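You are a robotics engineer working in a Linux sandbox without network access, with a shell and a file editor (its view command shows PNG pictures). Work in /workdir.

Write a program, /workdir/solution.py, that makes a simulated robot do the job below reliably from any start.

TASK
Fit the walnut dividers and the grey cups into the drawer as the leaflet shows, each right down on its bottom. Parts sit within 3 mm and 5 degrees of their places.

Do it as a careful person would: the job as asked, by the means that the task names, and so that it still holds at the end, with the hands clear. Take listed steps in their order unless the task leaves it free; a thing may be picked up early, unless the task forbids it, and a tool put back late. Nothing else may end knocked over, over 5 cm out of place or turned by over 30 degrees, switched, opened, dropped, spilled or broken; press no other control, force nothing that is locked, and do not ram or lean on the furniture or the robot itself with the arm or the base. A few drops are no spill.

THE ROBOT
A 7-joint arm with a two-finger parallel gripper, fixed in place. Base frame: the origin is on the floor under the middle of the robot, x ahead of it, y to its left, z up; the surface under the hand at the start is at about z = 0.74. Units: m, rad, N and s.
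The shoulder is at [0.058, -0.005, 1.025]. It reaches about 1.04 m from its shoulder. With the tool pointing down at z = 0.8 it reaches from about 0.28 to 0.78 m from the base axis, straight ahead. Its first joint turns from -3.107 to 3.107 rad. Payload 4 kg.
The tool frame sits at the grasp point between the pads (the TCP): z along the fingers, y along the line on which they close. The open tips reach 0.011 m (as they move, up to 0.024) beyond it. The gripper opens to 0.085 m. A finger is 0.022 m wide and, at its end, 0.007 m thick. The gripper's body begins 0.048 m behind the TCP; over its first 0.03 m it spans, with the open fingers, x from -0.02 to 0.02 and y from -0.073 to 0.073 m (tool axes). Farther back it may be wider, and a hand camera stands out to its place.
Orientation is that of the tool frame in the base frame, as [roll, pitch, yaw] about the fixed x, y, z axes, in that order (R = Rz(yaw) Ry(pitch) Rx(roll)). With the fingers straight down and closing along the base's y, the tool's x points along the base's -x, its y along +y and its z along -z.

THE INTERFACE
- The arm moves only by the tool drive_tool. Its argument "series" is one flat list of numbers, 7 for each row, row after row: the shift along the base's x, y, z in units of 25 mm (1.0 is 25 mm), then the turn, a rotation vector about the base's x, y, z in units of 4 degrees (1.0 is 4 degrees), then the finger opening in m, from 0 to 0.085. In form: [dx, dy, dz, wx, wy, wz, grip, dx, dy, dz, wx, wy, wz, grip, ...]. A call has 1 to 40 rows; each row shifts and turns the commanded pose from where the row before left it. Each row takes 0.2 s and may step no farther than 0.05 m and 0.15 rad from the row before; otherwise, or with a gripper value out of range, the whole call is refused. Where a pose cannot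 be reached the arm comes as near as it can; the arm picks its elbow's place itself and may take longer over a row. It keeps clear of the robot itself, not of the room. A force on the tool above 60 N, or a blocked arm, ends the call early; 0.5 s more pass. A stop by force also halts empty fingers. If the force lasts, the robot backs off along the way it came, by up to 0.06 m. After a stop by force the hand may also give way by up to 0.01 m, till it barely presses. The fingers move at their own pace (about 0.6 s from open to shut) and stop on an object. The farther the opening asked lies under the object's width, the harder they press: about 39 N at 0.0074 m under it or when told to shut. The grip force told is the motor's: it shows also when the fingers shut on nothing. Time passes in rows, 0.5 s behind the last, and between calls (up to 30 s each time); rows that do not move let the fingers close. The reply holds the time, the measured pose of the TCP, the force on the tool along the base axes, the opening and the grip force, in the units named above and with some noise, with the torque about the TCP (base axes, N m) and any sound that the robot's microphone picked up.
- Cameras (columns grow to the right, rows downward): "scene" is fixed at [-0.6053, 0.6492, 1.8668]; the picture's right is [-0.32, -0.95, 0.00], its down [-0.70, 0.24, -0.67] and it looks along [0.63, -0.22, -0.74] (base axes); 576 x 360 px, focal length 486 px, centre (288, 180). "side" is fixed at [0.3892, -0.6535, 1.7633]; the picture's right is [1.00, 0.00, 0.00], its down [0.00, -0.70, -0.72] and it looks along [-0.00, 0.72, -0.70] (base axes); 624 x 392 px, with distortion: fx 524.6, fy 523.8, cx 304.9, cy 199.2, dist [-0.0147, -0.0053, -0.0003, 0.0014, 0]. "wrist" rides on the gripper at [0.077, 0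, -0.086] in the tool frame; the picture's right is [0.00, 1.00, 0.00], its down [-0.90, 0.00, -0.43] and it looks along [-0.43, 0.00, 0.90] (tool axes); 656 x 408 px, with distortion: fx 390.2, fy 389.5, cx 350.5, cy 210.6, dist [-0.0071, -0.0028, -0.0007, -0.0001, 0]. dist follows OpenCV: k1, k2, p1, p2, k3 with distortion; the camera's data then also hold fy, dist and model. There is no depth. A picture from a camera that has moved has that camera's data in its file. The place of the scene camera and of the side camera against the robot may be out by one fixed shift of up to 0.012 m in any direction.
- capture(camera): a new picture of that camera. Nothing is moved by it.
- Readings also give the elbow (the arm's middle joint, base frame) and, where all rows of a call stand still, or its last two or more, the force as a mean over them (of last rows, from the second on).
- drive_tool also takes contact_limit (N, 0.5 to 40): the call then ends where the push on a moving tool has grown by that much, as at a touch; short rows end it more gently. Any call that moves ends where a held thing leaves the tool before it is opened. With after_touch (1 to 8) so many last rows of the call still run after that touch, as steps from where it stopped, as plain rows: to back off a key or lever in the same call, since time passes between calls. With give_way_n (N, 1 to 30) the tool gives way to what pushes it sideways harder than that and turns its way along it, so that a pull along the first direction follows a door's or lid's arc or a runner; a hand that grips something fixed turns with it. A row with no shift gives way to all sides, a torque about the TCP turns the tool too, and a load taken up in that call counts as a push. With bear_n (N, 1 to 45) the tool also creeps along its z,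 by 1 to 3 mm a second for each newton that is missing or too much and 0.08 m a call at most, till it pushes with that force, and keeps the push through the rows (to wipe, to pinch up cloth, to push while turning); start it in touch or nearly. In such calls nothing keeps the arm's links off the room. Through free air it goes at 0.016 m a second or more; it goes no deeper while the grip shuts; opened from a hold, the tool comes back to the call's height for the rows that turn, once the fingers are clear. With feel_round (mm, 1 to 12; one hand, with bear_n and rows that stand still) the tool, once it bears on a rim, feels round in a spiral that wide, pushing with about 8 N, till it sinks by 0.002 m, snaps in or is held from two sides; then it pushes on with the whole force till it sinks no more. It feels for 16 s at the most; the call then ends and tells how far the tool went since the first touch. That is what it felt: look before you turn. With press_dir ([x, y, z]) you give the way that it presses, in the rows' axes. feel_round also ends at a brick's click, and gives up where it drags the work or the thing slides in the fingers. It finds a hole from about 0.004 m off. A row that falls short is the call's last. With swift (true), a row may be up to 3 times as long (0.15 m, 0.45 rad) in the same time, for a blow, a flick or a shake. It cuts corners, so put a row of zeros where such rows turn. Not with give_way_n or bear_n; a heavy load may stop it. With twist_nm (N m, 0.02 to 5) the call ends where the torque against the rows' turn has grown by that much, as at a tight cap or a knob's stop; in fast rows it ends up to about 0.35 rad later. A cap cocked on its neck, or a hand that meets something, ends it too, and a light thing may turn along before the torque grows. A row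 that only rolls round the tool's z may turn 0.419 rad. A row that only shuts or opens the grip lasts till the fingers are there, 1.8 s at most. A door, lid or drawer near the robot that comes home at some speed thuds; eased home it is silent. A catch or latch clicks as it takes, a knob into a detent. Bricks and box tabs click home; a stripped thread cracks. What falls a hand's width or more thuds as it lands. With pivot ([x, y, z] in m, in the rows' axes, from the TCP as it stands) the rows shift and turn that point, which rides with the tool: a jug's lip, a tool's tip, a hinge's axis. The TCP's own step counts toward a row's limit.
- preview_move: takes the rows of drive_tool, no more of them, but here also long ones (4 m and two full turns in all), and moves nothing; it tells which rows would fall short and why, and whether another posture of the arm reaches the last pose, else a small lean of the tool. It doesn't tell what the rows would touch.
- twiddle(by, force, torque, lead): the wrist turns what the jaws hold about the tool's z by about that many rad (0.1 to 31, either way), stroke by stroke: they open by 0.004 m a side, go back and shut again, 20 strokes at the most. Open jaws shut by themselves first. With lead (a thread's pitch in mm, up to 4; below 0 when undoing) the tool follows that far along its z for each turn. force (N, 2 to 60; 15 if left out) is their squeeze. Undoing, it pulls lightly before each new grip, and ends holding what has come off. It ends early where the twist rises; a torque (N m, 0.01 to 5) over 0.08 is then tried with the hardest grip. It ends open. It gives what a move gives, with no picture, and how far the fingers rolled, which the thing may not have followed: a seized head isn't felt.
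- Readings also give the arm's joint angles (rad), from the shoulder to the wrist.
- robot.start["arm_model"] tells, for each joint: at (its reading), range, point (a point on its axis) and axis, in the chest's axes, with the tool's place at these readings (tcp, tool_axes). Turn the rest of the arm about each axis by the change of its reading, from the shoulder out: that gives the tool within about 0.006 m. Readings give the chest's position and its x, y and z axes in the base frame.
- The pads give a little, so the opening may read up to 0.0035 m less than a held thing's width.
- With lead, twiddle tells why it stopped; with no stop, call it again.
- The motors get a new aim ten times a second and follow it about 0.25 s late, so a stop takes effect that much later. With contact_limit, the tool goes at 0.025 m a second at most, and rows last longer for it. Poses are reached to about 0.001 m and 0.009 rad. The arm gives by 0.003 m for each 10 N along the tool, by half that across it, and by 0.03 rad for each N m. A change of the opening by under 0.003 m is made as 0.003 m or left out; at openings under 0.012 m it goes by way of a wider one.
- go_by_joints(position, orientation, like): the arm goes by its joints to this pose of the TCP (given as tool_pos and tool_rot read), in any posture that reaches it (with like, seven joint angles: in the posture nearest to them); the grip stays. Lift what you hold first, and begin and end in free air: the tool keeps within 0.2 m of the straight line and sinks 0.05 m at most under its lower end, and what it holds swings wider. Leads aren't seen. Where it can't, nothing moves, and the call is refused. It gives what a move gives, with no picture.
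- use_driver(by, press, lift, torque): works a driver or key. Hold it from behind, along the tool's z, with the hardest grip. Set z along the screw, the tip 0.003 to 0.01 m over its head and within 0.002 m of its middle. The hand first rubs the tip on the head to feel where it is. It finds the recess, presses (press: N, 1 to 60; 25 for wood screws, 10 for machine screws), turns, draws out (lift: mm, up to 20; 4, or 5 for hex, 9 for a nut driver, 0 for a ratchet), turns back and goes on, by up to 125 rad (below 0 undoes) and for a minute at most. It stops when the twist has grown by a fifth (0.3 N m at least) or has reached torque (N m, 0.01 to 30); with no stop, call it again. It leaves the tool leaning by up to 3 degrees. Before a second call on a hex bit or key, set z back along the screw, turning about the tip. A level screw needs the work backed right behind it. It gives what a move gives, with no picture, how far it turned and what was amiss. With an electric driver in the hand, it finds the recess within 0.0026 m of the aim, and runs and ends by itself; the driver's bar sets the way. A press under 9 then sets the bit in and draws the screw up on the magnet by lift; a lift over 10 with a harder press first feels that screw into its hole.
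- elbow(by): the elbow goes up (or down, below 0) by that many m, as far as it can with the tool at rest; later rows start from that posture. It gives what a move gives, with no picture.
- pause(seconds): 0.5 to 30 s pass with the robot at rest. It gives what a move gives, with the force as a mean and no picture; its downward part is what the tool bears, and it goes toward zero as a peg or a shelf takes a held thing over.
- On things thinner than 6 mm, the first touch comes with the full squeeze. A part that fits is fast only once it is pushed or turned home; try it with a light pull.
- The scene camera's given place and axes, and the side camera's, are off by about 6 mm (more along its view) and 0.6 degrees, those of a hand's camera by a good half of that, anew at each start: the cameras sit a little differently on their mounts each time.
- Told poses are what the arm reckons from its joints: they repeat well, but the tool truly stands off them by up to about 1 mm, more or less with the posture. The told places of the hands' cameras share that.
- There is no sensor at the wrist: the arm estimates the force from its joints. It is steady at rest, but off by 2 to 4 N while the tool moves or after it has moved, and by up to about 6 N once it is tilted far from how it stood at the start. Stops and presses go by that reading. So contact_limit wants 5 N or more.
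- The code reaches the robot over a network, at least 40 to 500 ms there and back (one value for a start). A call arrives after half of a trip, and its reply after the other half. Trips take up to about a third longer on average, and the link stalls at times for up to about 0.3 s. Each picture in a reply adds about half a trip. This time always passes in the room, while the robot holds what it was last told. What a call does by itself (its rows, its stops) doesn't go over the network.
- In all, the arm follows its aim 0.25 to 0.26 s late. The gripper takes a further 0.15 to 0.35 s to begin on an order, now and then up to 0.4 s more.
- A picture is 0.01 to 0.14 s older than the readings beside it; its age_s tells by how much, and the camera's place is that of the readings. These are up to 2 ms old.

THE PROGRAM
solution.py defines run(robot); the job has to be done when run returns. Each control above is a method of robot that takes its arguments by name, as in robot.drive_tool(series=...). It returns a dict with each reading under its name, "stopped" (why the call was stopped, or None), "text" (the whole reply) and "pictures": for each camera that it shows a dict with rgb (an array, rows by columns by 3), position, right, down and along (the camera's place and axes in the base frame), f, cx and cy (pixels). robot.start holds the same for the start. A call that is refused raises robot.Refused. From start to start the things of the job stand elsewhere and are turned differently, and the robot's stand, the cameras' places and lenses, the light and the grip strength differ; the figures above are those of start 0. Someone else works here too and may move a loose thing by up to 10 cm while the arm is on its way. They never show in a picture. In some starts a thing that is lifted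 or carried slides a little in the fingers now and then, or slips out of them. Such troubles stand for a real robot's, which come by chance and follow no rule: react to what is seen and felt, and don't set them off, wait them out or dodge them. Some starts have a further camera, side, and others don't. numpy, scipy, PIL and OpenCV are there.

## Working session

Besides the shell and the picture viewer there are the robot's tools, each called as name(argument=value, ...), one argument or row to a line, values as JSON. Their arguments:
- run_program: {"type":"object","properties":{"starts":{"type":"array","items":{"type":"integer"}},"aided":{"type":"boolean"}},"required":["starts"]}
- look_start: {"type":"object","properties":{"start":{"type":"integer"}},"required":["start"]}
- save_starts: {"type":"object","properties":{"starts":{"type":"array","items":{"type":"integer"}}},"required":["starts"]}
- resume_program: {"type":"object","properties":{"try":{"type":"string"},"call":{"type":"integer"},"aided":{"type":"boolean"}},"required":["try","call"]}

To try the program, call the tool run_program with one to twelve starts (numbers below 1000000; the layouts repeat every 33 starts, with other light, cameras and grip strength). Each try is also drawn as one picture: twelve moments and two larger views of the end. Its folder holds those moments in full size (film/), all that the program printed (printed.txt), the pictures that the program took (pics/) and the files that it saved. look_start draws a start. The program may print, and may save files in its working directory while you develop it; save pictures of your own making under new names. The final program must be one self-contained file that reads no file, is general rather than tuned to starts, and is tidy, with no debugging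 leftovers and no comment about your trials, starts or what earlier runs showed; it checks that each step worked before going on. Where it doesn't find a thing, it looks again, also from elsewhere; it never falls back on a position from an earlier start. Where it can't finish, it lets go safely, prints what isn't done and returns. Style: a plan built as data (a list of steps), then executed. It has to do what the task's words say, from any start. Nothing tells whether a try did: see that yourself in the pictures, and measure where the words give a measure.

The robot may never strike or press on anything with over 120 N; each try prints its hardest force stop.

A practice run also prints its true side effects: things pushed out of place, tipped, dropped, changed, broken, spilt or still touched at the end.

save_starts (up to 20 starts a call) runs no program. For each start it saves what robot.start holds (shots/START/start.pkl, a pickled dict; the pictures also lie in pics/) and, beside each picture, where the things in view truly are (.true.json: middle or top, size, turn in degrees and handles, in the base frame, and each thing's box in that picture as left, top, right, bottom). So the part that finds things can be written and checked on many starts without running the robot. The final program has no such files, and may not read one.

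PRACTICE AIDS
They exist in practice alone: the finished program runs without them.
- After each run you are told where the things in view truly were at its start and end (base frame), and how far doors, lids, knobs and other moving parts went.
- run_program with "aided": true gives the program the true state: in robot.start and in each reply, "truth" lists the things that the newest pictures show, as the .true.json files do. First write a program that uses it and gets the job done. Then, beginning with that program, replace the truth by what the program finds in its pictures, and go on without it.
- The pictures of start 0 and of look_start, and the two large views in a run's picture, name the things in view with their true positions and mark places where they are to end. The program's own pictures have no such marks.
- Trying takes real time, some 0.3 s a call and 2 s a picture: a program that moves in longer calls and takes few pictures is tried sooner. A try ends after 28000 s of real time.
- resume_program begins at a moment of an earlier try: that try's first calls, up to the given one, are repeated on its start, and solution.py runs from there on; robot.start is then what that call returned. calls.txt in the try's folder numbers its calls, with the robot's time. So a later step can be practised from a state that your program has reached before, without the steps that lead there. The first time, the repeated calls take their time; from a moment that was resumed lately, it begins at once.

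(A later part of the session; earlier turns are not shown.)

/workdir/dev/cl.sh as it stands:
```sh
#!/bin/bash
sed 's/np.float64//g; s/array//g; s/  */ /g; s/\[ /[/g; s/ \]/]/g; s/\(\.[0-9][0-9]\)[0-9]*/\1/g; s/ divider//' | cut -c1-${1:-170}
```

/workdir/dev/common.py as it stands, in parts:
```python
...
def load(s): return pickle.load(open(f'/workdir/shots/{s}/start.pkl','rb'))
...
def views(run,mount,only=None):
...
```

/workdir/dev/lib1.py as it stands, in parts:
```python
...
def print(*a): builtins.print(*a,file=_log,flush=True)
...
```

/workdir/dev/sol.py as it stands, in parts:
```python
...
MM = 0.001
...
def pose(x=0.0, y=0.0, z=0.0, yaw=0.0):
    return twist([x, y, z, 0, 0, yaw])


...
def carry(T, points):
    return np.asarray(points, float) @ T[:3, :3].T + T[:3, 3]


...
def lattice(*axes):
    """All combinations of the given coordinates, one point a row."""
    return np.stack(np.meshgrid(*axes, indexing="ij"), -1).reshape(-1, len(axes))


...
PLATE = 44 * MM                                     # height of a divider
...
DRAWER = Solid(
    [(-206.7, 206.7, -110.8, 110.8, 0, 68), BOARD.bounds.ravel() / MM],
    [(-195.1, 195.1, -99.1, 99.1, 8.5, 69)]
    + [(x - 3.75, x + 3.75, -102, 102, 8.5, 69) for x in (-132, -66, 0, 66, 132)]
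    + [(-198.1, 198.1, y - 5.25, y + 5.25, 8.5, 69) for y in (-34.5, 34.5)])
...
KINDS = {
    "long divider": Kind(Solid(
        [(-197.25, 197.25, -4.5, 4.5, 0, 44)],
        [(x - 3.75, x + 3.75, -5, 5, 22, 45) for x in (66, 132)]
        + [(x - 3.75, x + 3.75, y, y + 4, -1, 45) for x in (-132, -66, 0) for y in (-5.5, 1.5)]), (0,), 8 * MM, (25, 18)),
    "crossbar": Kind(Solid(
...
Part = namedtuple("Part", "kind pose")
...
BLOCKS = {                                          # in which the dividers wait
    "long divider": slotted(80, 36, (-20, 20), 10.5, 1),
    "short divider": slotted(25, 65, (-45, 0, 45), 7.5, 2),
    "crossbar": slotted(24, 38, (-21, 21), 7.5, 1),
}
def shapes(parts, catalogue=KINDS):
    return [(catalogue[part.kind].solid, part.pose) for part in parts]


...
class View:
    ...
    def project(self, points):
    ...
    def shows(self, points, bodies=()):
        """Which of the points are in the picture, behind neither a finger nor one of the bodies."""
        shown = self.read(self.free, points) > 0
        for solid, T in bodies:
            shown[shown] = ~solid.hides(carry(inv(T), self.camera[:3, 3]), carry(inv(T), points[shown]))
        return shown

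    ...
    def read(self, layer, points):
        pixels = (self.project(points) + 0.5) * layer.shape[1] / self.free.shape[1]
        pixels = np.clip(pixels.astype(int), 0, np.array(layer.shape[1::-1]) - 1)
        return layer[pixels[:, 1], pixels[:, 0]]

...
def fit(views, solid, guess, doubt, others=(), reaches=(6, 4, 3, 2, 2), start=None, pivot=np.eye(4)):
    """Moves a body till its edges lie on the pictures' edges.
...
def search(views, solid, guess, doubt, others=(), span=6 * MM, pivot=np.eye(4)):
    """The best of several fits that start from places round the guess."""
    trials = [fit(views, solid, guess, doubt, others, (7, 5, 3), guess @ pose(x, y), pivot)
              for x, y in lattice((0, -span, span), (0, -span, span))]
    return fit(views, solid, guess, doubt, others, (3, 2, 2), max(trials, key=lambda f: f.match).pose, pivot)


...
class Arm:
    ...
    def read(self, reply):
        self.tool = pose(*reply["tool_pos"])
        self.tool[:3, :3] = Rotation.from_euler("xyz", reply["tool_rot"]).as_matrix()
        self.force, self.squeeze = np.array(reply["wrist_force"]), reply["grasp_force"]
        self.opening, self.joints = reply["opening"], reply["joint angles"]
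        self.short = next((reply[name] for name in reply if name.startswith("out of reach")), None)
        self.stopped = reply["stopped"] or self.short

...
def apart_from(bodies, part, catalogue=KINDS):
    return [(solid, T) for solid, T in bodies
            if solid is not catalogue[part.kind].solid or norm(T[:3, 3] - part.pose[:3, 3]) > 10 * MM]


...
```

run_program(
  starts=[49,50,51,52,53,54],
  aided=true,
)

```text
start 49: the program ran to its end; ended at 1034 s after 587 calls; force stops 0; side effects: none; picture: runs/037_start49/film.png
truly, at the start (base frame, m): long divider middle [0.464, 0.538, 0.77], turned -52.0 degrees; long divider middle [0.495, 0.562, 0.77], turned -52.0 degrees; notched crossbar middle [0.152, 0.69, 0.77], turned -38.0 degrees; notched crossbar middle [0.185, 0.664, 0.77], turned -38.0 degrees; short divider middle [0.513, 0.183, 0.77], turned -47.0 degrees; short divider middle [0.544, 0.15, 0.77], turned -47.0 degrees; short divider middle [0.574, 0.117, 0.77], turned -47.0 degrees; short divider middle [0.658, 0.271, 0.77], turned -67.0 degrees; short divider middle [0.676, 0.23, 0.77], turned -67.0 degrees; short divider middle [0.693, 0.188, 0.77], turned -67.0 degrees; square cup middle [-0.011, 0.813, 0.769], turned 36.0 degrees; square cup middle [0.086, 0.725, 0.769], turned -46.0 degrees; square cup middle [0.256, 0.851, 0.769], turned -172.0 degrees
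truly, at the end (base frame, m): long divider middle [0.349, 0.427, 0.771], turned -45.0 degrees; long divider middle [0.3, 0.378, 0.771], turned -45.0 degrees; notched crossbar middle [0.371, 0.356, 0.771], turned -45.0 degrees; notched crossbar middle [0.418, 0.31, 0.771], turned -45.0 degrees; short divider middle [0.324, 0.403, 0.771], turned -45.0 degrees; short divider middle [0.231, 0.496, 0.771], turned -45.0 degrees; short divider middle [0.229, 0.4, 0.771], turned -45.0 degrees; short divider middle [0.326, 0.498, 0.771], turned -45.0 degrees; short divider middle [0.373, 0.452, 0.771], turned -45.0 degrees; short divider middle [0.28, 0.545, 0.771], turned -45.0 degrees; square cup middle [0.444, 0.381, 0.778], turned -45.0 degrees; square cup middle [0.346, 0.285, 0.778], turned -44.0 degrees; square cup middle [0.442, 0.287, 0.778], turned 43.0 degrees; grooved drawer middle [0.331, 0.396, 0.786], turned -45.0 degrees; wide slotted block middle [0.544, 0.15, 0.751], turned -47.0 degrees; wide slotted block middle [0.675, 0.229, 0.751], turned -67.0 degrees

start 50: the program ran to its end; ended at 1360 s after 675 calls; force stops 0; side effects: none; picture: runs/037_start50/film.png
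truly, at the start (base frame, m): long divider middle [0.482, 0.499, 0.77], turned -55.0 degrees; long divider middle [0.515, 0.522, 0.77], turned -55.0 degrees; notched crossbar middle [0.139, 0.685, 0.77], turned -39.0 degrees; notched crossbar middle [0.172, 0.659, 0.77], turned -39.0 degrees; short divider middle [0.505, 0.166, 0.77], turned -43.0 degrees; short divider middle [0.538, 0.135, 0.77], turned -43.0 degrees; short divider middle [0.571, 0.105, 0.77], turned -43.0 degrees; short divider middle [0.59, 0.209, 0.77], turned -23.0 degrees; short divider middle [0.632, 0.192, 0.77], turned -23.0 degrees; short divider middle [0.673, 0.174, 0.77], turned -23.0 degrees; square cup middle [0.015, 0.59, 0.769], turned -34.0 degrees; square cup middle [0.029, 0.78, 0.769], turned 164.0 degrees; square cup middle [0.224, 0.832, 0.769], turned -50.0 degrees; wide slotted block middle [0.538, 0.135, 0.751], turned -43.0 degrees; wide slotted block middle [0.632, 0.192, 0.751], turned -23.0 degrees
truly, at the end (base frame, m): long divider middle [0.349, 0.428, 0.771], turned -45.0 degrees; long divider middle [0.301, 0.379, 0.771], turned -45.0 degrees; notched crossbar middle [0.372, 0.357, 0.771], turned -45.0 degrees; notched crossbar middle [0.419, 0.31, 0.771], turned 135.0 degrees; short divider middle [0.232, 0.496, 0.771], turned -45.0 degrees; short divider middle [0.229, 0.401, 0.771], turned -45.0 degrees; short divider middle [0.325, 0.403, 0.771], turned -45.0 degrees; short divider middle [0.374, 0.452, 0.771], turned -45.0 degrees; short divider middle [0.327, 0.499, 0.771], turned -45.0 degrees; short divider middle [0.28, 0.546, 0.771], turned -45.0 degrees; square cup middle [0.347, 0.286, 0.778], turned -44.0 degrees; square cup middle [0.445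, 0.383, 0.778], turned 134.0 degrees; square cup middle [0.441, 0.287, 0.778], turned -135.0 degrees; grooved drawer middle [0.332, 0.396, 0.786], turned -45.0 degrees; wide slotted block middle [0.539, 0.134, 0.751], turned -43.0 degrees; wide slotted block middle [0.631, 0.192, 0.751], turned -22.0 degrees

start 51: the program ran to its end; ended at 1387 s after 726 calls; force stops 0; side effects: none; picture: runs/037_start51/film.png
truly, at the start (base frame, m): long divider middle [0.577, 0.019, 0.77], turned -92.0 degrees; long divider middle [0.617, 0.018, 0.77], turned -92.0 degrees; notched crossbar middle [0.501, 0.445, 0.77], turned -78.0 degrees; notched crossbar middle [0.51, 0.404, 0.77], turned -78.0 degrees; short divider middle [0.328, -0.159, 0.77], turned -56.0 degrees; short divider middle [0.354, -0.196, 0.77], turned -56.0 degrees; short divider middle [0.379, -0.233, 0.77], turned -56.0 degrees; short divider middle [0.505, -0.143, 0.77], turned -104.0 degrees; short divider middle [0.494, -0.187, 0.77], turned -104.0 degrees; short divider middle [0.483, -0.231, 0.77], turned -104.0 degrees; square cup middle [0.292, 0.627, 0.769], turned 110.0 degrees; square cup middle [0.552, 0.525, 0.769], turned -70.0 degrees; square cup middle [0.387, 0.63, 0.769], turned 25.0 degrees; wide slotted block middle [0.494, -0.187, 0.751], turned -104.0 degrees; wide slotted block middle [0.354, -0.196, 0.751], turned -56.0 degrees; long slotted block middle [0.597, 0.019, 0.751], turned -2.0 degrees
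truly, at the end (base frame, m): long divider middle [0.449, 0.155, 0.771], turned -90.0 degrees; long divider middle [0.38, 0.155, 0.771], turned -90.0 degrees; notched crossbar middle [0.415, 0.089, 0.771], turned -90.0 degrees; notched crossbar middle [0.415, 0.023, 0.771], turned -90.0 degrees; short divider middle [0.415, 0.155, 0.771], turned -90.0 degrees; short divider middle [0.484, 0.155, 0.771], turned -90.0 degrees; short divider middle [0.484, 0.221, 0.771], turned -90.0 degrees; short divider middle [0.484, 0.287, 0.771], turned 90.0 degrees; short divider middle [0.415, 0.287, 0.771], turned -90.0 degrees; short divider middle [0.346, 0.221, 0.771], turned -90.0 degrees; square cup middle [0.346, 0.055, 0.778], turned -1.0 degrees; square cup middle [0.413, -0.011, 0.778], turned -90.0 degrees; square cup middle [0.484, 0.056, 0.778], turned 0.0 degrees; grooved drawer middle [0.415, 0.145, 0.786], turned -90.0 degrees; long slotted block middle [0.594, 0.019, 0.751], turned -2.0 degrees; wide slotted block middle [0.494, -0.187, 0.751], turned -104.0 degrees

start 52: the program ran to its end; ended at 1699 s after 872 calls; force stops 0; side effects: none; picture: runs/037_start52/film.png
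truly, at the start (base frame, m): long divider middle [0.761, 0.018, 0.77], turned -81.0 degrees; long divider middle [0.801, 0.024, 0.77], turned -81.0 degrees; notched crossbar middle [0.586, 0.406, 0.77], turned -96.0 degrees; notched crossbar middle [0.581, 0.364, 0.77], turned -96.0 degrees; short divider middle [0.54, -0.176, 0.77], turned -88.0 degrees; short divider middle [0.542, -0.221, 0.77], turned -88.0 degrees; short divider middle [0.544, -0.266, 0.77], turned -88.0 degrees; short divider middle [0.657, -0.208, 0.77], turned -100.0 degrees; short divider middle [0.649, -0.252, 0.77], turned -100.0 degrees; short divider middle [0.641, -0.297, 0.77], turned -100.0 degrees; square cup middle [0.48, 0.57, 0.769], turned 148.0 degrees; square cup middle [0.591, 0.514, 0.769], turned 51.0 degrees; square cup middle [0.769, 0.491, 0.769], turned 46.0 degrees; grooved drawer middle [0.565, 0.095, 0.786], turned -90.0 degrees
truly, at the end (base frame, m): long divider middle [0.599, 0.105, 0.771], turned -90.0 degrees; long divider middle [0.531, 0.105, 0.771], turned -90.0 degrees; notched crossbar middle [0.565, 0.039, 0.771], turned -90.0 degrees; notched crossbar middle [0.565, -0.027, 0.771], turned -90.0 degrees; short divider middle [0.57, 0.024, 0.781], turned -90.0 degrees; short divider middle [0.565, 0.237, 0.771], turned -90.0 degrees; short divider middle [0.495, 0.171, 0.771], turned -90.0 degrees; short divider middle [0.634, 0.105, 0.771], turned -90.0 degrees; short divider middle [0.634, 0.171, 0.771], turned -90.0 degrees; short divider middle [0.634, 0.237, 0.771], turned -90.0 degrees; square cup middle [0.495, 0.005, 0.778], turned 90.0 degrees; square cup middle [0.634, 0.005, 0.778], turned 0.0 degrees; square cup middle [0.566, -0.06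, 0.778], turned 179.0 degrees; grooved drawer middle [0.565, 0.095, 0.786], turned -90.0 degrees; wide slotted block middle [0.542, -0.223, 0.751], turned -88.0 degrees; wide slotted block middle [0.649, -0.253, 0.751], turned -101.0 degrees

start 53: the program ran to its end; ended at 1940 s after 1116 calls; force stops 0; side effects: none; picture: runs/037_start53/film.png
truly, at the start (base frame, m): long divider middle [0.588, 0.012, 0.77], turned -93.0 degrees; long divider middle [0.628, 0.01, 0.77], turned -93.0 degrees; notched crossbar middle [0.482, 0.445, 0.77], turned -88.0 degrees; notched crossbar middle [0.483, 0.403, 0.77], turned -88.0 degrees; short divider middle [0.305, -0.187, 0.77], turned -104.0 degrees; short divider middle [0.294, -0.231, 0.77], turned -104.0 degrees; short divider middle [0.283, -0.274, 0.77], turned -104.0 degrees; short divider middle [0.417, -0.246, 0.77], turned -107.0 degrees; short divider middle [0.404, -0.289, 0.77], turned -107.0 degrees; short divider middle [0.39, -0.332, 0.77], turned -107.0 degrees; square cup middle [0.323, 0.518, 0.769], turned -20.0 degrees; square cup middle [0.482, 0.545, 0.769], turned 134.0 degrees; square cup middle [0.609, 0.502, 0.769], turned 7.0 degrees; narrow slotted block middle [0.483, 0.424, 0.751], turned -88.0 degrees; grooved drawer middle [0.415, 0.095, 0.786], turned -90.0 degrees
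truly, at the end (base frame, m): long divider middle [0.449, 0.105, 0.771], turned -90.0 degrees; long divider middle [0.381, 0.105, 0.771], turned -90.0 degrees; notched crossbar middle [0.415, 0.039, 0.771], turned -90.0 degrees; notched crossbar middle [0.415, -0.027, 0.771], turned 90.0 degrees; short divider middle [0.415, 0.105, 0.771], turned -90.0 degrees; short divider middle [0.415, 0.237, 0.771], turned -90.0 degrees; short divider middle [0.484, 0.237, 0.771], turned -90.0 degrees; short divider middle [0.346, 0.171, 0.771], turned -90.0 degrees; short divider middle [0.484, 0.105, 0.771], turned -90.0 degrees; short divider middle [0.484, 0.171, 0.771], turned -90.0 degrees; square cup middle [0.347, 0.008, 0.778], turned -90.0 degrees; square cup middle [0.484, 0.005, 0.778], turned 90.0 degrees; square cup middle [0.415, -0.061, 0.778], turned -90.0 degrees; grooved drawer middle [0.415, 0.095, 0.786], turned -90.0 degrees; long slotted block middle [0.608, 0.011, 0.751], turned -3.0 degrees; wide slotted block middle [0.294, -0.23, 0.751], turned -104.0 degrees

start 54: the program ran to its end; ended at 1484 s after 777 calls; force stops 0; side effects: none; picture: runs/037_start54/film.png
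truly, at the start (base frame, m): long divider middle [0.614, 0.191, 0.77], turned -97.0 degrees; long divider middle [0.654, 0.186, 0.77], turned -97.0 degrees; notched crossbar middle [0.486, 0.516, 0.77], turned -104.0 degrees; notched crossbar middle [0.476, 0.475, 0.77], turned -104.0 degrees; short divider middle [0.398, -0.07, 0.77], turned -97.0 degrees; short divider middle [0.392, -0.115, 0.77], turned -97.0 degrees; short divider middle [0.386, -0.159, 0.77], turned -97.0 degrees; short divider middle [0.491, -0.131, 0.77], turned -91.0 degrees; short divider middle [0.491, -0.176, 0.77], turned -91.0 degrees; short divider middle [0.49, -0.221, 0.77], turned -91.0 degrees; square cup middle [0.324, 0.661, 0.769], turned 96.0 degrees; square cup middle [0.323, 0.526, 0.769], turned -26.0 degrees; square cup middle [0.616, 0.654, 0.769], turned -87.0 degrees; grooved drawer middle [0.415, 0.195, 0.786], turned -90.0 degrees; narrow slotted block middle [0.481, 0.496, 0.751], turned -104.0 degrees; long slotted block middle [0.634, 0.189, 0.751], turned -7.0 degrees
truly, at the end (base frame, m): long divider middle [0.449, 0.205, 0.771], turned -90.0 degrees; long divider middle [0.38, 0.205, 0.771], turned -90.0 degrees; notched crossbar middle [0.415, 0.139, 0.771], turned 90.0 degrees; notched crossbar middle [0.415, 0.073, 0.771], turned -90.0 degrees; short divider middle [0.484, 0.27, 0.771], turned -90.0 degrees; short divider middle [0.415, 0.205, 0.771], turned -90.0 degrees; short divider middle [0.415, 0.337, 0.771], turned -90.0 degrees; short divider middle [0.345, 0.271, 0.771], turned -90.0 degrees; short divider middle [0.484, 0.205, 0.771], turned -90.0 degrees; short divider middle [0.485, 0.337, 0.771], turned 90.0 degrees; square cup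 middle [0.483, 0.106, 0.778], turned 0.0 degrees; square cup middle [0.346, 0.106, 0.778], turned -88.0 degrees; square cup middle [0.415, 0.04, 0.778], turned 89.0 degrees; grooved drawer middle [0.415, 0.195, 0.786], turned -90.0 degrees; wide slotted block middle [0.392, -0.115, 0.751], turned -98.0 degrees; wide slotted block middle [0.491, -0.176, 0.751], turned -90.0 degrees
```

```bash
cd /workdir/dev; python3 ds.py 037 560; grep -h real ../runs/037*/log.txt
```

```text
== 037_start49
    #46 m0 drop long TIDY MOVED long divider 68 [#104 the long divider does not stand as it seemed to]
    #162 m4 drop crossbar
    #274 m9 drop short [#321 the short divider does not go in] p0=-3
    #386 m12 drop short TIDY MOVED drawer 16 TIDY MOVED cup 21 [#484 the cup does not stand as it seemed to]
    #537 m18 drop cup
== 037_start50
    #67 m1 drop long
    #126 m3 drop crossbar L0.87(-55,70,64 e0 89/89) w44:0/8F p0=-1 L0.8(211,-41,95 e1 90/92) w6:70/0 p0=-1 TIDY MOVED drawer 80
    #274 m7 drop short
    #363 m11 drop short L0.89(43,102,71 e1 90/90) w64:45/45 p0=15 p1=15 p-1=1 TIDY MOVED short divider 53 [#444 the short divider does not stand as it seemed to] TIDY MOVED cup 13 [#496 the cup does not stand as it seemed to]
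    #548 m17 drop cup L0.78(-531,37,27 e2 90/91) w58:20/20 p0=-3 L0.74(330,141,27 e1 90/89) w57:40/49 p0=0
== 037_start51
    #47 m0 drop long
    #121 m3 drop crossbar
    #200 m6 drop short L0.96(243,84,22 e0 1/0) TIDY MOVED short divider 86 [#254 the short divider does not stand as it seemed to] TIDY MOVED drawer 77 w65:0/0 [#368 the fingers did not close on the short divider] L0.98(243,83,21 e0 0/0) w64:14/14
    #412 m14 drop short L1.0(249,126,21 e1 0/0) TIDY MOVED cup 11 [#492 the cup does not stand as it seemed to] L0.23(-495,-27,63 e39 0/69) L0.28(-484,-15,48 e22 0/19) L0.29(-485,-14,43 e18 0/18) [#550 the fallen cup cannot be made out]
    #601 m20 drop cup L0.55(3,263,28 e-1 ) w57:30/60 p0=0 [#654 the cup does not stand as it seemed to] L0.81(277,195,26 e2 90/90) w57:45/45 p0=-1
== 037_start52
    TIDY MOVED long divider 51 [#41 the long divider does not stand as it seemed to] L0.9(81,235,30 e1 0/0)
    #105 m2 drop long
    #168 m4 drop crossbar
    #243 m7 drop short L0.54(81,17,37 e11 90/178) L0.51(81,16,37 e10 90/177) L0.49(80,16,37 e10 90/179) [#299 the fallen short divider cannot be made out] L0.56(80,0,29 e11 90/177) L0.56(80,0,25 e14 0/178) L0.46(78,0,25 e13 0/173) [#357 the fallen short divider cannot be made out] L0.47(66,11,18 e12 0/68) L0.5(66,8,14 e16 0/73) L0.49(63,3,3 e24 0/75) [#415 the fallen short divider cannot be made out] L0.53(81,0,26 e14 90/177) L0.53(79,0,25 e14 0/176) L0.39(69,-2,28 e4 0/149) [#473 the fallen short divider cannot be made out] L0.54(81,5,38 e3 90/2) L0.48(81,4,37 e4 90/2) L0.54(81,3,37 e4 90/2) [#531 the fallen short divider cannot be made out] GAVE UP short divider
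    #581 m15 drop short [#609 the fingers met something beside the short divider] TIDY MOVED drawer 36 TIDY MOVED short divider 65 [#679 the short divider does not stand as it seemed to] [#727 the fingers met something beside the cup]
    #796 m24 drop cup L0.61(-3,154,41 e2 67/67) w57:14/66 p0=-0
== 037_start53
    #47 m0 drop long
    #123 m3 drop crossbar L0.93(-65,85,67 e1 89/90) w44:14/0F p0=-1 L0.9(211,40,94 e1 90/91) w6:69/0 p0=-1
    #241 m6 drop short TIDY MOVED short divider 12 [#342 the short divider is not right down in its place] L0.72(-67,-82,38 e6 90/173) w6:0/0 p0=-6 [#412 the short divider does not go in] p0=2 [#463 the short divider is not right down in its place] [#528 the short divider does not go in] p0=-1 [#581 the short divider does not go in] p0=-0 [#632 the short divider does not go in] p0=-0 [#683 the short divider does not go in] p0=-0
    #697 m11 SLIP L0.58(-66,-62,41 e4 90/143) L0.65(-66,-62,40 e3 90/144) L0.55(-66,-61,41 e3 90/144) [#749 the fallen short divider cannot be made out] L0.95(-66,-58,41 e0 90/90) w6:45/45 p0=-3 TIDY MOVED drawer 22
    #843 m15 SLIP L0.69(226,89,19 e8 10/150) w64:30/31F p0=5 L0.81(211,40,95 e1 90/90) w65:45/46 p0=14 p1=14 p-1=-0
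    #949 m17 drop short TIDY MOVED cup 30 [#997 the cup does not stand as it seemed to]
    #1049 m21 drop cup
== 037_start54
    TIDY MOVED long divider 26 [#43 the long divider does not stand as it seemed to]
    #99 m2 drop long [#127 the long divider does not stand as it seemed to] L0.73(-1,133,19 e3 0/1) w9:11/11 p0=-3 TIDY MOVED drawer 63
    #244 m6 drop crossbar L0.84(-80,62,65 e2 92/93) w44:0/0F p0=-1 L0.8(209,41,94 e2 90/95) none drag(-0,13) L0.75(209,53,94 e2 90/95) none drag(-0,13) L0.76(208,67,95 e2 90/91) w6:69/0 p0=-2
    #452 m12 drop short L0.93(428,75,28 e2 0/0)
    #533 m15 drop short [#579 the short divider does not stand as it seemed to] L0.86(233,211,2 e1 90/89) w64:45/45 p0=1 TIDY MOVED cup 32 [#658 the cup does not stand as it seemed to]
    #730 m22 drop cup
#586 p160 real 1294.1 cpu 92.02
#674 p175 real 1587.66 cpu 152.87
#726 p218 real 1694.14 cpu 201.43
#872 p274 real 1991.5 cpu 232.75
#1116 p285 real 2473.29 cpu 231.44
#777 p233 real 1843.3 cpu 218.65
```

```bash
cd /workdir/dev; awk '{n=substr($1,2)+0} n>=308 && n<=470' ../runs/037_start53/log.txt | grep -v -e settle -e 'as much as' -e ' drawer ' -e refit | ./cl.sh 190 | head -70
```

```text
#309 p86 hand 0.52 [0.25 -0.44 -13.34 -0.06 -0.04 -0.28]
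#312 p86 push 68.0 [0.6 0.] True [0.39 0.31 50.96 0.07 -0.08 -0.09] [-0.6 -2.3 1.2]
#313 p87 follow 0.53 -0.38 0.63 -10.87
#314 p87 push 52.5 [0. 0.] True [0.01 0.49 35.17 0.09 -0.01 -0.1] [-0.5 -2.4 1.5]
#315 p88 follow 0.6 0.47 0.6 0.31
#316 p88 sink [0. 0.] False [-0.29 0.13 16.27 0.09 0.52 -0.13] [-1.7 -1.2 0.7]
#320 p88 PRESS 0 True 21.15 [-0.2 -1.6 0.] TRUE short d=[-6.5 -1.2 10.7] tilt 90/0 z [9. 74.]
#323 p88 PRESS 0 True 21.45 [-0.4 -1.6 2.] TRUE short d=[-6.5 -1.2 10.7] tilt 90/0 z [9. 74.]
#326 p88 PRESS 0.5 True 21.35 [-1.3 -2.2 1.1] TRUE short d=[-6.5 -1.2 10.7] tilt 90/0 z [9. 74.]
#329 p88 PRESS -0.5 True 21.25 [-0.7 -2. 1.3] TRUE short d=[-6.5 -1.2 10.7] tilt 90/0 z [9. 74.]
#332 p88 PRESS 0 True 21.35 [-1. -1.8 1.6] TRUE short d=[-6.5 -1.2 10.7] tilt 90/0 z [9. 74.]
#335 p88 PRESS 0.8 True 21.15 [-0.6 -1.5 1.1] TRUE short d=[-6.5 -1.2 10.7] tilt 90/0 z [9. 74.]
#338 p88 PRESS -0.8 True 21.15 [-0.7 -2.2 1.7] TRUE short d=[-6.5 -1.2 10.7] tilt 90/0 z [9. 74.]
#341 p88 PRESS 0 True 21.25 [-1.5 -1. 2.2] TRUE short d=[-6.5 -1.2 10.7] tilt 90/0 z [9. 74.]
#342 p88 TROUBLE the short is not right down in its place
#370 p98 survey 6 4 [('cu', -398, 194), ('cu', -413, -91), ('cu', -439, 66), ('sh', 438, -24), ('sh', 394, -11), ('sh', 351, 3)]
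#374 p100 fallen short 0.48 112 [153.2] [-64.37 -75.17 37.14 44.05 -46.01 86.03]
#374 p100 MARK 10 call 374 t 702.8
#380 p103 fallen short 0.72 220 [77.4] [-67.26 -81.92 38.23 122.47 -123.76 6.75]
#380 p103 LOCATED short 0.72 TRUE short d=[-6.1 -1.5 -3.6] tilt 90/173 z [9. 74.]
#380 p103 RIGHT 8 ((0.29), (6.00), ([-0.09, 0.02, -1.]), ([0.04, -0.01, -1.]), ([291.37, -109.63, 7.57]))
#383 p103 shut 6.0 [0.4 0.55 -0.33 -0.01 -0.01 0.08] [-0.5 -2.1 -0.4] 20.3
#389 p104 put down 0 -5.92 16.06 [-0.1 -1.9 -0.2]
#395 p105 PICK short tilt 0.0 roll 23.71 seen 0.64 98 [3.23 -0.64 0. -0.01 0. -0.32] TRUE short d=[-12.3 1.4 10.4] tilt 90/0 z [8. 73.]
#398 p105 shut 6.0 [0.3 0.37 -0.02 -0.07 0.14 0.2] [0. -1.6 0.2] 19.9
#401 p106 hand 0.65 [-0.05 -0.42 0.93 0.06 0. 0.02]
#404 p106 push 68.0 [-0.6 -0.] True [-0.56 0.29 54.92 -0.11 -0.12 0.09] [-0.2 -0.3 0.]
#405 p107 follow 0.77 11.03 0.64 5.08
#405 p107 FAILED 68.0 swivel 11.03 held up -1.0
#409 p107 push 68.0 [0.1 -0.] True [-0.28 0.19 54.76 0.14 0.02 0.04] [-0.5 -1.1 0.3]
#410 p108 follow 0.77 0.12 0.77 0.06
#411 p108 push 52.5 [0.7 0.] True [0.96 -0.01 39.26 0.11 0.12 0.09] [-0.7 -0.2 0.7]
#412 p109 follow 0.81 -12.92 0.74 0.03
#412 p109 FAILED 52.5 swivel 12.8 held up 1.0
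#412 p109 TROUBLE the short does not go in
#420 p110 put down 0 1.96 0.0 [-0.3 -1.5 1.2]
#424 p111 PICK short tilt 0.0 roll 23.66 seen 0.66 98 [-1.35 -0.6 0.15 0.02 0.01 -0.75] TRUE short d=[-10.7 1.3 10.3] tilt 90/0 z [8. 73.]
#427 p111 shut 6.0 [0.16 0.14 0.23 -0.21 -0.06 0.12] [0.1 -0.8 1.7] 20.5
#430 p112 hand 0.81 [-0.35 -0.03 0.64 0.03 0.08 -0.01]
#433 p112 push 68.0 [-0.6 -0.] True [-0.73 -0.02 54.99 0.01 0.03 0.1] [-1. -0.5 0.7]
#434 p113 follow 0.73 1.67 0.8 0.93
#435 p113 push 52.5 [0. 0.] True [-0.75 0.2 39.55 -0.23 1.68 0.08] [-0.8 -0.1 1.2]
#436 p114 follow 0.74 -0.99 0.78 1.19
#437 p114 sink [0. 0.] False [0.23 0.21 0.3 -0.09 0.79 0.06] [-1.1 -0.8 0.9]
#441 p114 PRESS 0 True 21.27 [-0.3 -1.5 0.5] TRUE short d=[11.2 -0.8 10.5] tilt 90/0 z [9. 74.]
#444 p114 PRESS 0 True 21.27 [-0.5 -0.8 1.4] TRUE short d=[11.2 -0.8 10.5] tilt 90/0 z [9. 74.]
#447 p114 PRESS 0.5 True 21.17 [-0.8 -0.1 1.7] TRUE short d=[11.2 -0.8 10.5] tilt 90/0 z [9. 74.]
#450 p114 PRESS -0.5 True 21.27 [-1.2 -0.9 3.2] TRUE short d=[11.2 -0.8 10.5] tilt 90/0 z [9. 74.]
#453 p114 PRESS 0 True 21.17 [-0.8 -0.1 2.2] TRUE short d=[11.2 -0.8 10.5] tilt 90/0 z [9. 74.]
#456 p114 PRESS 0.8 True 21.27 [-0.7 -0.6 2.1] TRUE short d=[11.2 -0.8 10.5] tilt 90/0 z [9. 74.]
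#459 p114 PRESS -0.8 True 21.17 [-1. -1.2 2.] TRUE short d=[11.2 -0.8 10.5] tilt 90/0 z [9. 74.]
#462 p114 PRESS 0 True 21.17 [-1.6 -2.5 2.] TRUE short d=[11.2 -0.8 10.5] tilt 90/0 z [9. 74.]
#463 p114 TROUBLE the short is not right down in its place
```

```bash
cd /workdir/dev; awk '{n=substr($1,2)+0} n>=236 && n<=309' ../runs/037_start53/log.txt | grep -v -e settle -e 'as much as' -e ' drawer ' -e refit | ./cl.sh 190 | head -40; echo; grep -h "PICK short" ../runs/02[4-8]*/log.txt ../runs/03[2-7]*/log.txt | sed 's/.*seen //' | awk '{printf "%.1f\n",$1}' | sort | uniq -c | tr '\n' ';'; echo; for k in long crossbar cup; do grep -h "PICK $k" ../runs/02[4-8]*/log.txt ../runs/03[2-7]*/log.txt | sed 's/.*seen //' | awk '{printf "%.1f\n",$1}' | sort | uniq -c | tr -s ' ' | tr '\n' ';'; echo; done
```

```text
#237 p68 PICK short tilt 0.07 roll 23.64 seen 0.81 96 [-0.29 -0.04 -0.04 -0.05 0. -0.57] TRUE short d=[-0.2 -0. -0.1] tilt 0/0 z [8. 52.]
#240 p68 shut 6.0 [-0.21 0.62 -0.03 0.04 0.04 0.2] [0.1 -2.1 0.9] 20.9
#241 p68 DROPPED short 7
#241 p68 TROUBLE the short did not come up: practice drop
#265 p78 survey 9 4 [('cu', -440, 67), ('cu', -397, 196), ('cu', -412, -91), ('sh', 292, -113), ('sh', 380, -132), ('sh', 336, -121), ('sh', 395, -11), ('sh', 438, -25), ('sh', 352, 2)]
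#265 p78 MARK 7 call 265 t 492.7
#267 p79 PICK short tilt 0.05 roll 24.01 seen 0.87 96 [-0.57 0.3 -0.09 0.02 -0.04 -0.37] TRUE short d=[-0.4 -0.1 0.3] tilt 0/0 z [8. 52.]
#270 p79 shut 6.0 [-0.1 -0. 0.08 0.07 -0.27 0.05] [-0.4 -1.1 1.1] 21.1
#273 p80 hand 1.0 [-0.15 -0.02 -15.09 0.03 0.12 0.07]
#276 p80 push 52.5 [0. 0.] True [-0.26 0.23 35.37 0.02 -0.01 0.28] [-0.6 -1. 0.6]
#277 p81 follow 0.97 0.36 1.0 -0.16
#278 p81 sink [0. 0.] False [-0.48 0.17 0.32 0.02 0.33 0.26] [-1.1 -0.9 1.7]
#282 p81 PRESS 0 True 0.43 [-1.4 -1.3 0.7] TRUE short d=[-0.5 -0.9 0.3] tilt 0/0 z [9. 53.]
#283 p81 MARK 8 call 283 t 533.0
#285 p82 PICK short tilt 0.04 roll 30.67 seen 0.7 99 [-0.76 0.78 -0.12 0.01 -0.02 0.52] TRUE short d=[-0.3 -1.1 -0.2] tilt 0/0 z [8. 52.]
#288 p82 shut 6.0 [0.06 0.42 -0.44 -0.13 0.04 0.01] [-0.3 -2.2 1.3] 20.0
#291 p83 hand 1.0 [-0.09 0.1 -0.77 -0.02 0.23 -0.04]
#294 p83 push 52.5 [0. 0.] True [-0.03 0.11 38.97 0.11 -0.23 0.04] [-0.3 -1.4 1.]
#295 p84 follow 0.98 0.01 0.98 0.0
#296 p84 sink [0. 0.] False [-0.17 0.34 0.59 0.12 -0.15 0.05] [0. -1. 2.1]
#300 p84 PRESS 0 True 0.2 [-1.1 -0.6 1.2] TRUE short d=[0.6 -0.7 0.4] tilt 0/0 z [9. 53.]
#301 p84 TIDY MOVED short 12
#301 p84 MARK 9 call 301 t 568.2
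#303 p85 PICK short tilt 0.05 roll 38.29 seen 0.71 100 [1.59 -0.18 -0.06 0.03 0. 0.27] TRUE short d=[10. -0.7 -0.2] tilt 0/0 z [8. 52.]
#306 p85 shut 6.0 [-0.14 -0.04 0.12 -0.08 0.05 -0.18] [0.3 -2.5 0.4] 20.8
#309 p86 hand 0.52 [0.25 -0.44 -13.34 -0.06 -0.04 -0.28]

      2 0.2;      3 0.3;      3 0.4;      3 0.6;     11 0.7;     59 0.8;    162 0.9;     47 1.0;
 1 0.2; 2 0.3; 2 0.4; 6 0.5; 2 0.6; 1 0.7; 8 0.8; 89 0.9; 8 1.0;
 1 0.4; 1 0.6; 7 0.7; 16 0.8; 68 0.9; 23 1.0;
 2 0.2; 7 0.3; 8 0.4; 5 0.5; 36 0.6; 70 0.7; 10 0.8;
```

```bash
cd /workdir/dev; cat > t49.py <<'EOF'
from common import *
import sol,os,sys
from sol import *
sol.note=lambda *a:None
def search2(views, solid, guess, doubt, others=(), span=6 * MM, xs=(0,-1,1)):
    trials = [fit(views, solid, guess, doubt, others, (7, 5, 3), guess @ pose(x, y)) for x, y in lattice(xs, (0, -1, 1))*span]
    return fit(views, solid, guess, doubt, others, (3, 2, 2), max(trials, key=lambda f: f.match).pose)
res={}
for d in sorted(glob.glob('/workdir/runs/036*')+glob.glob('/workdir/runs/026*')[:5]):
    if not os.path.exists(d+'/rec.pkl'): continue
    M=pickle.load(open(d+'/marks.pkl','rb'))
    pk=[(int(l.split()[0][1:]),int(l.split()[1][1:]),l.split()[3]) for l in open(d+'/log.txt') if ' PICK ' in l and ('short' in l or 'cross' in l)]
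    vs=views(d,M[-1][2]['mount'],set(p for c,p,k in pk)|set(p-1 for c,p,k in pk))
    for c,p,k in pk[::2]:
        m=[m for m in M if m[0]<=c][-1]; kind='short divider' if k=='short' else 'crossbar'; S=KINDS[kind].solid
        v=vs[p-1:p] if k=='short' else vs[p-2:p]; parts=[Part(*q) for q in m[1]['parts']]; mine=[q for q in parts if q.kind==kind]
        if not mine: continue
        P=min(mine,key=lambda q:abs(v[-1].project(carry(q.pose,[(0,0,.044)]))[0][0]-350)+.3*abs(v[-1].project(carry(q.pose,[(0,0,.044)]))[0][1]-200))
        oth=apart_from(shapes(parts)+shapes([Part(*b) for b in m[1]['blocks']],BLOCKS),P)
        ref=search(v,S,P.pose,(5,5,.3,.1,.1,4),oth,4*MM)
        if ref.match<0.75: continue
        for off in (0,-10,10,-16,16,-25,25):
            for name,xs in (('old',(0,-1,1)),('new',(0,-1,1,-3,3))):
                f=search2(v,S,ref.pose@pose(off*MM),(5,5,.3,.1,.1,4),oth,4*MM,xs)
                res.setdefault((k,off,name),[]).append((abs((inv(ref.pose)@f.pose)[0,3])/MM,f.match))
for k,v in sorted(res.items()):
    v=np.array(v); bad=v[:,0]>2; print(k,len(v),'wrong',bad.sum(),'accepted',(bad&(v[:,1]>.62)).sum(),'match of wrong',v[bad,1].max(initial=0).round(2),'good min',v[~bad,1].min(initial=1).round(2))
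EOF
time python3 t49.py
```

```text
Traceback (most recent call last):
  File "/workdir/dev/t49.py", line 19, in <module>
    oth=apart_from(shapes(parts)+shapes([Part(*b) for b in m[1]['blocks']],BLOCKS),P)
                                                           ~~~~^^^^^^^^^^
KeyError: 'blocks'

real	0m0.740s
user	0m0.704s
sys	0m0.109s
```

```bash
cd /workdir/dev; sed -i "s/m\[1\]\['blocks'\]/m[1].get('blocks',[])/" t49.py; time python3 t49.py | tr '\n' ';' | sed 's/match of wrong/mw/g; s/good min/gm/g'
```

```text
('crossbar', -25, 'new') 8 wrong 8 accepted 6 mw 0.95 gm 1.0;('crossbar', -25, 'old') 8 wrong 8 accepted 6 mw 0.9 gm 1.0;('crossbar', -16, 'new') 8 wrong 0 accepted 0 mw 0.0 gm 0.76;('crossbar', -16, 'old') 8 wrong 8 accepted 6 mw 0.95 gm 1.0;('crossbar', -10, 'new') 8 wrong 0 accepted 0 mw 0.0 gm 0.77;('crossbar', -10, 'old') 8 wrong 6 accepted 6 mw 0.95 gm 0.76;('crossbar', 0, 'new') 8 wrong 0 accepted 0 mw 0.0 gm 0.77;('crossbar', 0, 'old') 8 wrong 0 accepted 0 mw 0.0 gm 0.77;('crossbar', 10, 'new') 8 wrong 0 accepted 0 mw 0.0 gm 0.77;('crossbar', 10, 'old') 8 wrong 6 accepted 4 mw 0.84 gm 0.92;('crossbar', 16, 'new') 8 wrong 0 accepted 0 mw 0.0 gm 0.77;('crossbar', 16, 'old') 8 wrong 8 accepted 6 mw 0.79 gm 1.0;('crossbar', 25, 'new') 8 wrong 8 accepted 6 mw 0.81 gm 1.0;('crossbar', 25, 'old') 8 wrong 8 accepted 2 mw 0.77 gm 1.0;('short', -25, 'new') 29 wrong 29 accepted 21 mw 0.77 gm 1.0;('short', -25, 'old') 29 wrong 29 accepted 14 mw 0.76 gm 1.0;('short', -16, 'new') 29 wrong 15 accepted 14 mw 0.79 gm 0.79;('short', -16, 'old') 29 wrong 29 accepted 24 mw 0.81 gm 1.0;('short', -10, 'new') 29 wrong 0 accepted 0 mw 0.0 gm 0.76;('short', -10, 'old') 29 wrong 27 accepted 22 mw 0.81 gm 0.84;('short', 0, 'new') 29 wrong 0 accepted 0 mw 0.0 gm 0.76;('short',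 0, 'old') 29 wrong 0 accepted 0 mw 0.0 gm 0.76;('short', 10, 'new') 29 wrong 0 accepted 0 mw 0.0 gm 0.77;('short', 10, 'old') 29 wrong 29 accepted 22 mw 0.74 gm 1.0;('short', 16, 'new') 29 wrong 11 accepted 10 mw 0.74 gm 0.75;('short', 16, 'old') 29 wrong 29 accepted 2 mw 0.64 gm 1.0;('short', 25, 'new') 29 wrong 29 accepted 2 mw 0.65 gm 1.0;('short', 25, 'old') 29 wrong 29 accepted 0 mw 0.57 gm 1.0;
real	1m20.930s
user	1m20.595s
sys	0m0.432s
```

```bash
cd /workdir/dev; cat > t50.py <<'EOF'
from common import *
import sol,os,sys
from sol import *
sol.note=lambda *a:None
def corner_tone(views, solid, T, bodies):
    x=solid.bounds[0,1]-3*MM; tones=[1]
    for view in views:
        layer=view.layer('walnut')
        for corner in lattice((-x,x),[0],(3*MM,PLATE-3*MM)):
            points=carry(T,corner+lattice((-MM,MM),(-MM,0,MM),[0]))
            if view.shows(points,bodies).all(): tones.append(view.read(layer,points).mean())
    return min(tones)
res={}
for d in sorted(glob.glob('/workdir/runs/03[2-7]*')):
    if not os.path.exists(d+'/rec.pkl'): continue
    M=pickle.load(open(d+'/marks.pkl','rb'))
    pk=[(int(l.split()[0][1:]),int(l.split()[1][1:]),l.split()[3]) for l in open(d+'/log.txt') if ' PICK ' in l and 'cup' not in l and float(l.split('seen')[1].split()[0])>.62][:11]
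    vs=views(d,M[-1][2]['mount'],set(p for c,p,k in pk)|set(p-1 for c,p,k in pk))
    for c,p,k in pk:
        m=[m for m in M if m[0]<=c][-1]; kind=k if k=='crossbar' else k+' divider'; S=KINDS[kind].solid
        v=vs[p-1:p] if k=='short' else vs[p-2:p]; parts=[Part(*q) for q in m[1]['parts']]; mine=[q for q in parts if q.kind==kind]
        if not mine: continue
        P=min(mine,key=lambda q:abs(v[-1].project(carry(q.pose,[(0,0,.044)]))[0][0]-350)+.3*abs(v[-1].project(carry(q.pose,[(0,0,.044)]))[0][1]-200))
        oth=apart_from(shapes(parts)+shapes([Part(*b) for b in m[1].get('blocks',[])],BLOCKS),P)+[(DRAWER,m[1]['drawer'])]
        ref=fit(v,S,P.pose,(5,5,.3,.1,.1,4),oth)
        if ref.match<0.7: continue
        for off in (0,-6,6,-12,12,-25,25):
            t=corner_tone(v,S,ref.pose@pose(off*MM),oth); res.setdefault((k,abs(off)),[]).append(t)
            if not off and t<0.5: print(d[-11:],p,k,'%.2f'%t,'m%.2f'%ref.match,end='; ')
print()
for k,v in sorted(res.items()): print(k,len(v),np.percentile(v,[0,2,10,50,90,100]))
EOF
time python3 t50.py
```

```text
033_start36 69 long 0.41 m0.94; 036_start44 37 crossbar 0.29 m0.78; 036_start46 37 crossbar 0.31 m0.95; 036_start46 42 crossbar 0.41 m0.98; 037_start52 54 crossbar 0.33 m0.77; 037_start52 66 crossbar 0.36 m0.83; 037_start52 71 crossbar 0.45 m0.94; 037_start53 85 short 0.00 m0.71; 
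('crossbar', 0) 53 [0.29 0.32 0.47 0.83 1.   1.  ]
('crossbar', 6) 106 [0.   0.   0.   0.   0.18 0.67]
('crossbar', 12) 106 [0. 0. 0. 0. 0. 1.]
('crossbar', 25) 106 [0. 0. 0. 0. 0. 1.]
('long', 0) 64 [0.41 0.62 0.72 1.   1.   1.  ]
('long', 6) 128 [0.   0.   0.   0.01 0.5  0.81]
('long', 12) 128 [0.   0.   0.   0.   0.   0.81]
('long', 25) 128 [0.   0.   0.   0.   0.   0.13]
('short', 0) 97 [0.   0.73 0.97 1.   1.   1.  ]
('short', 6) 194 [0.   0.   0.   0.   0.27 1.  ]
('short', 12) 194 [0. 0. 0. 0. 0. 1.]
('short', 25) 194 [0.   0.   0.   0.   0.   0.64]
real	0m45.361s
user	0m43.480s
sys	0m1.651s
```

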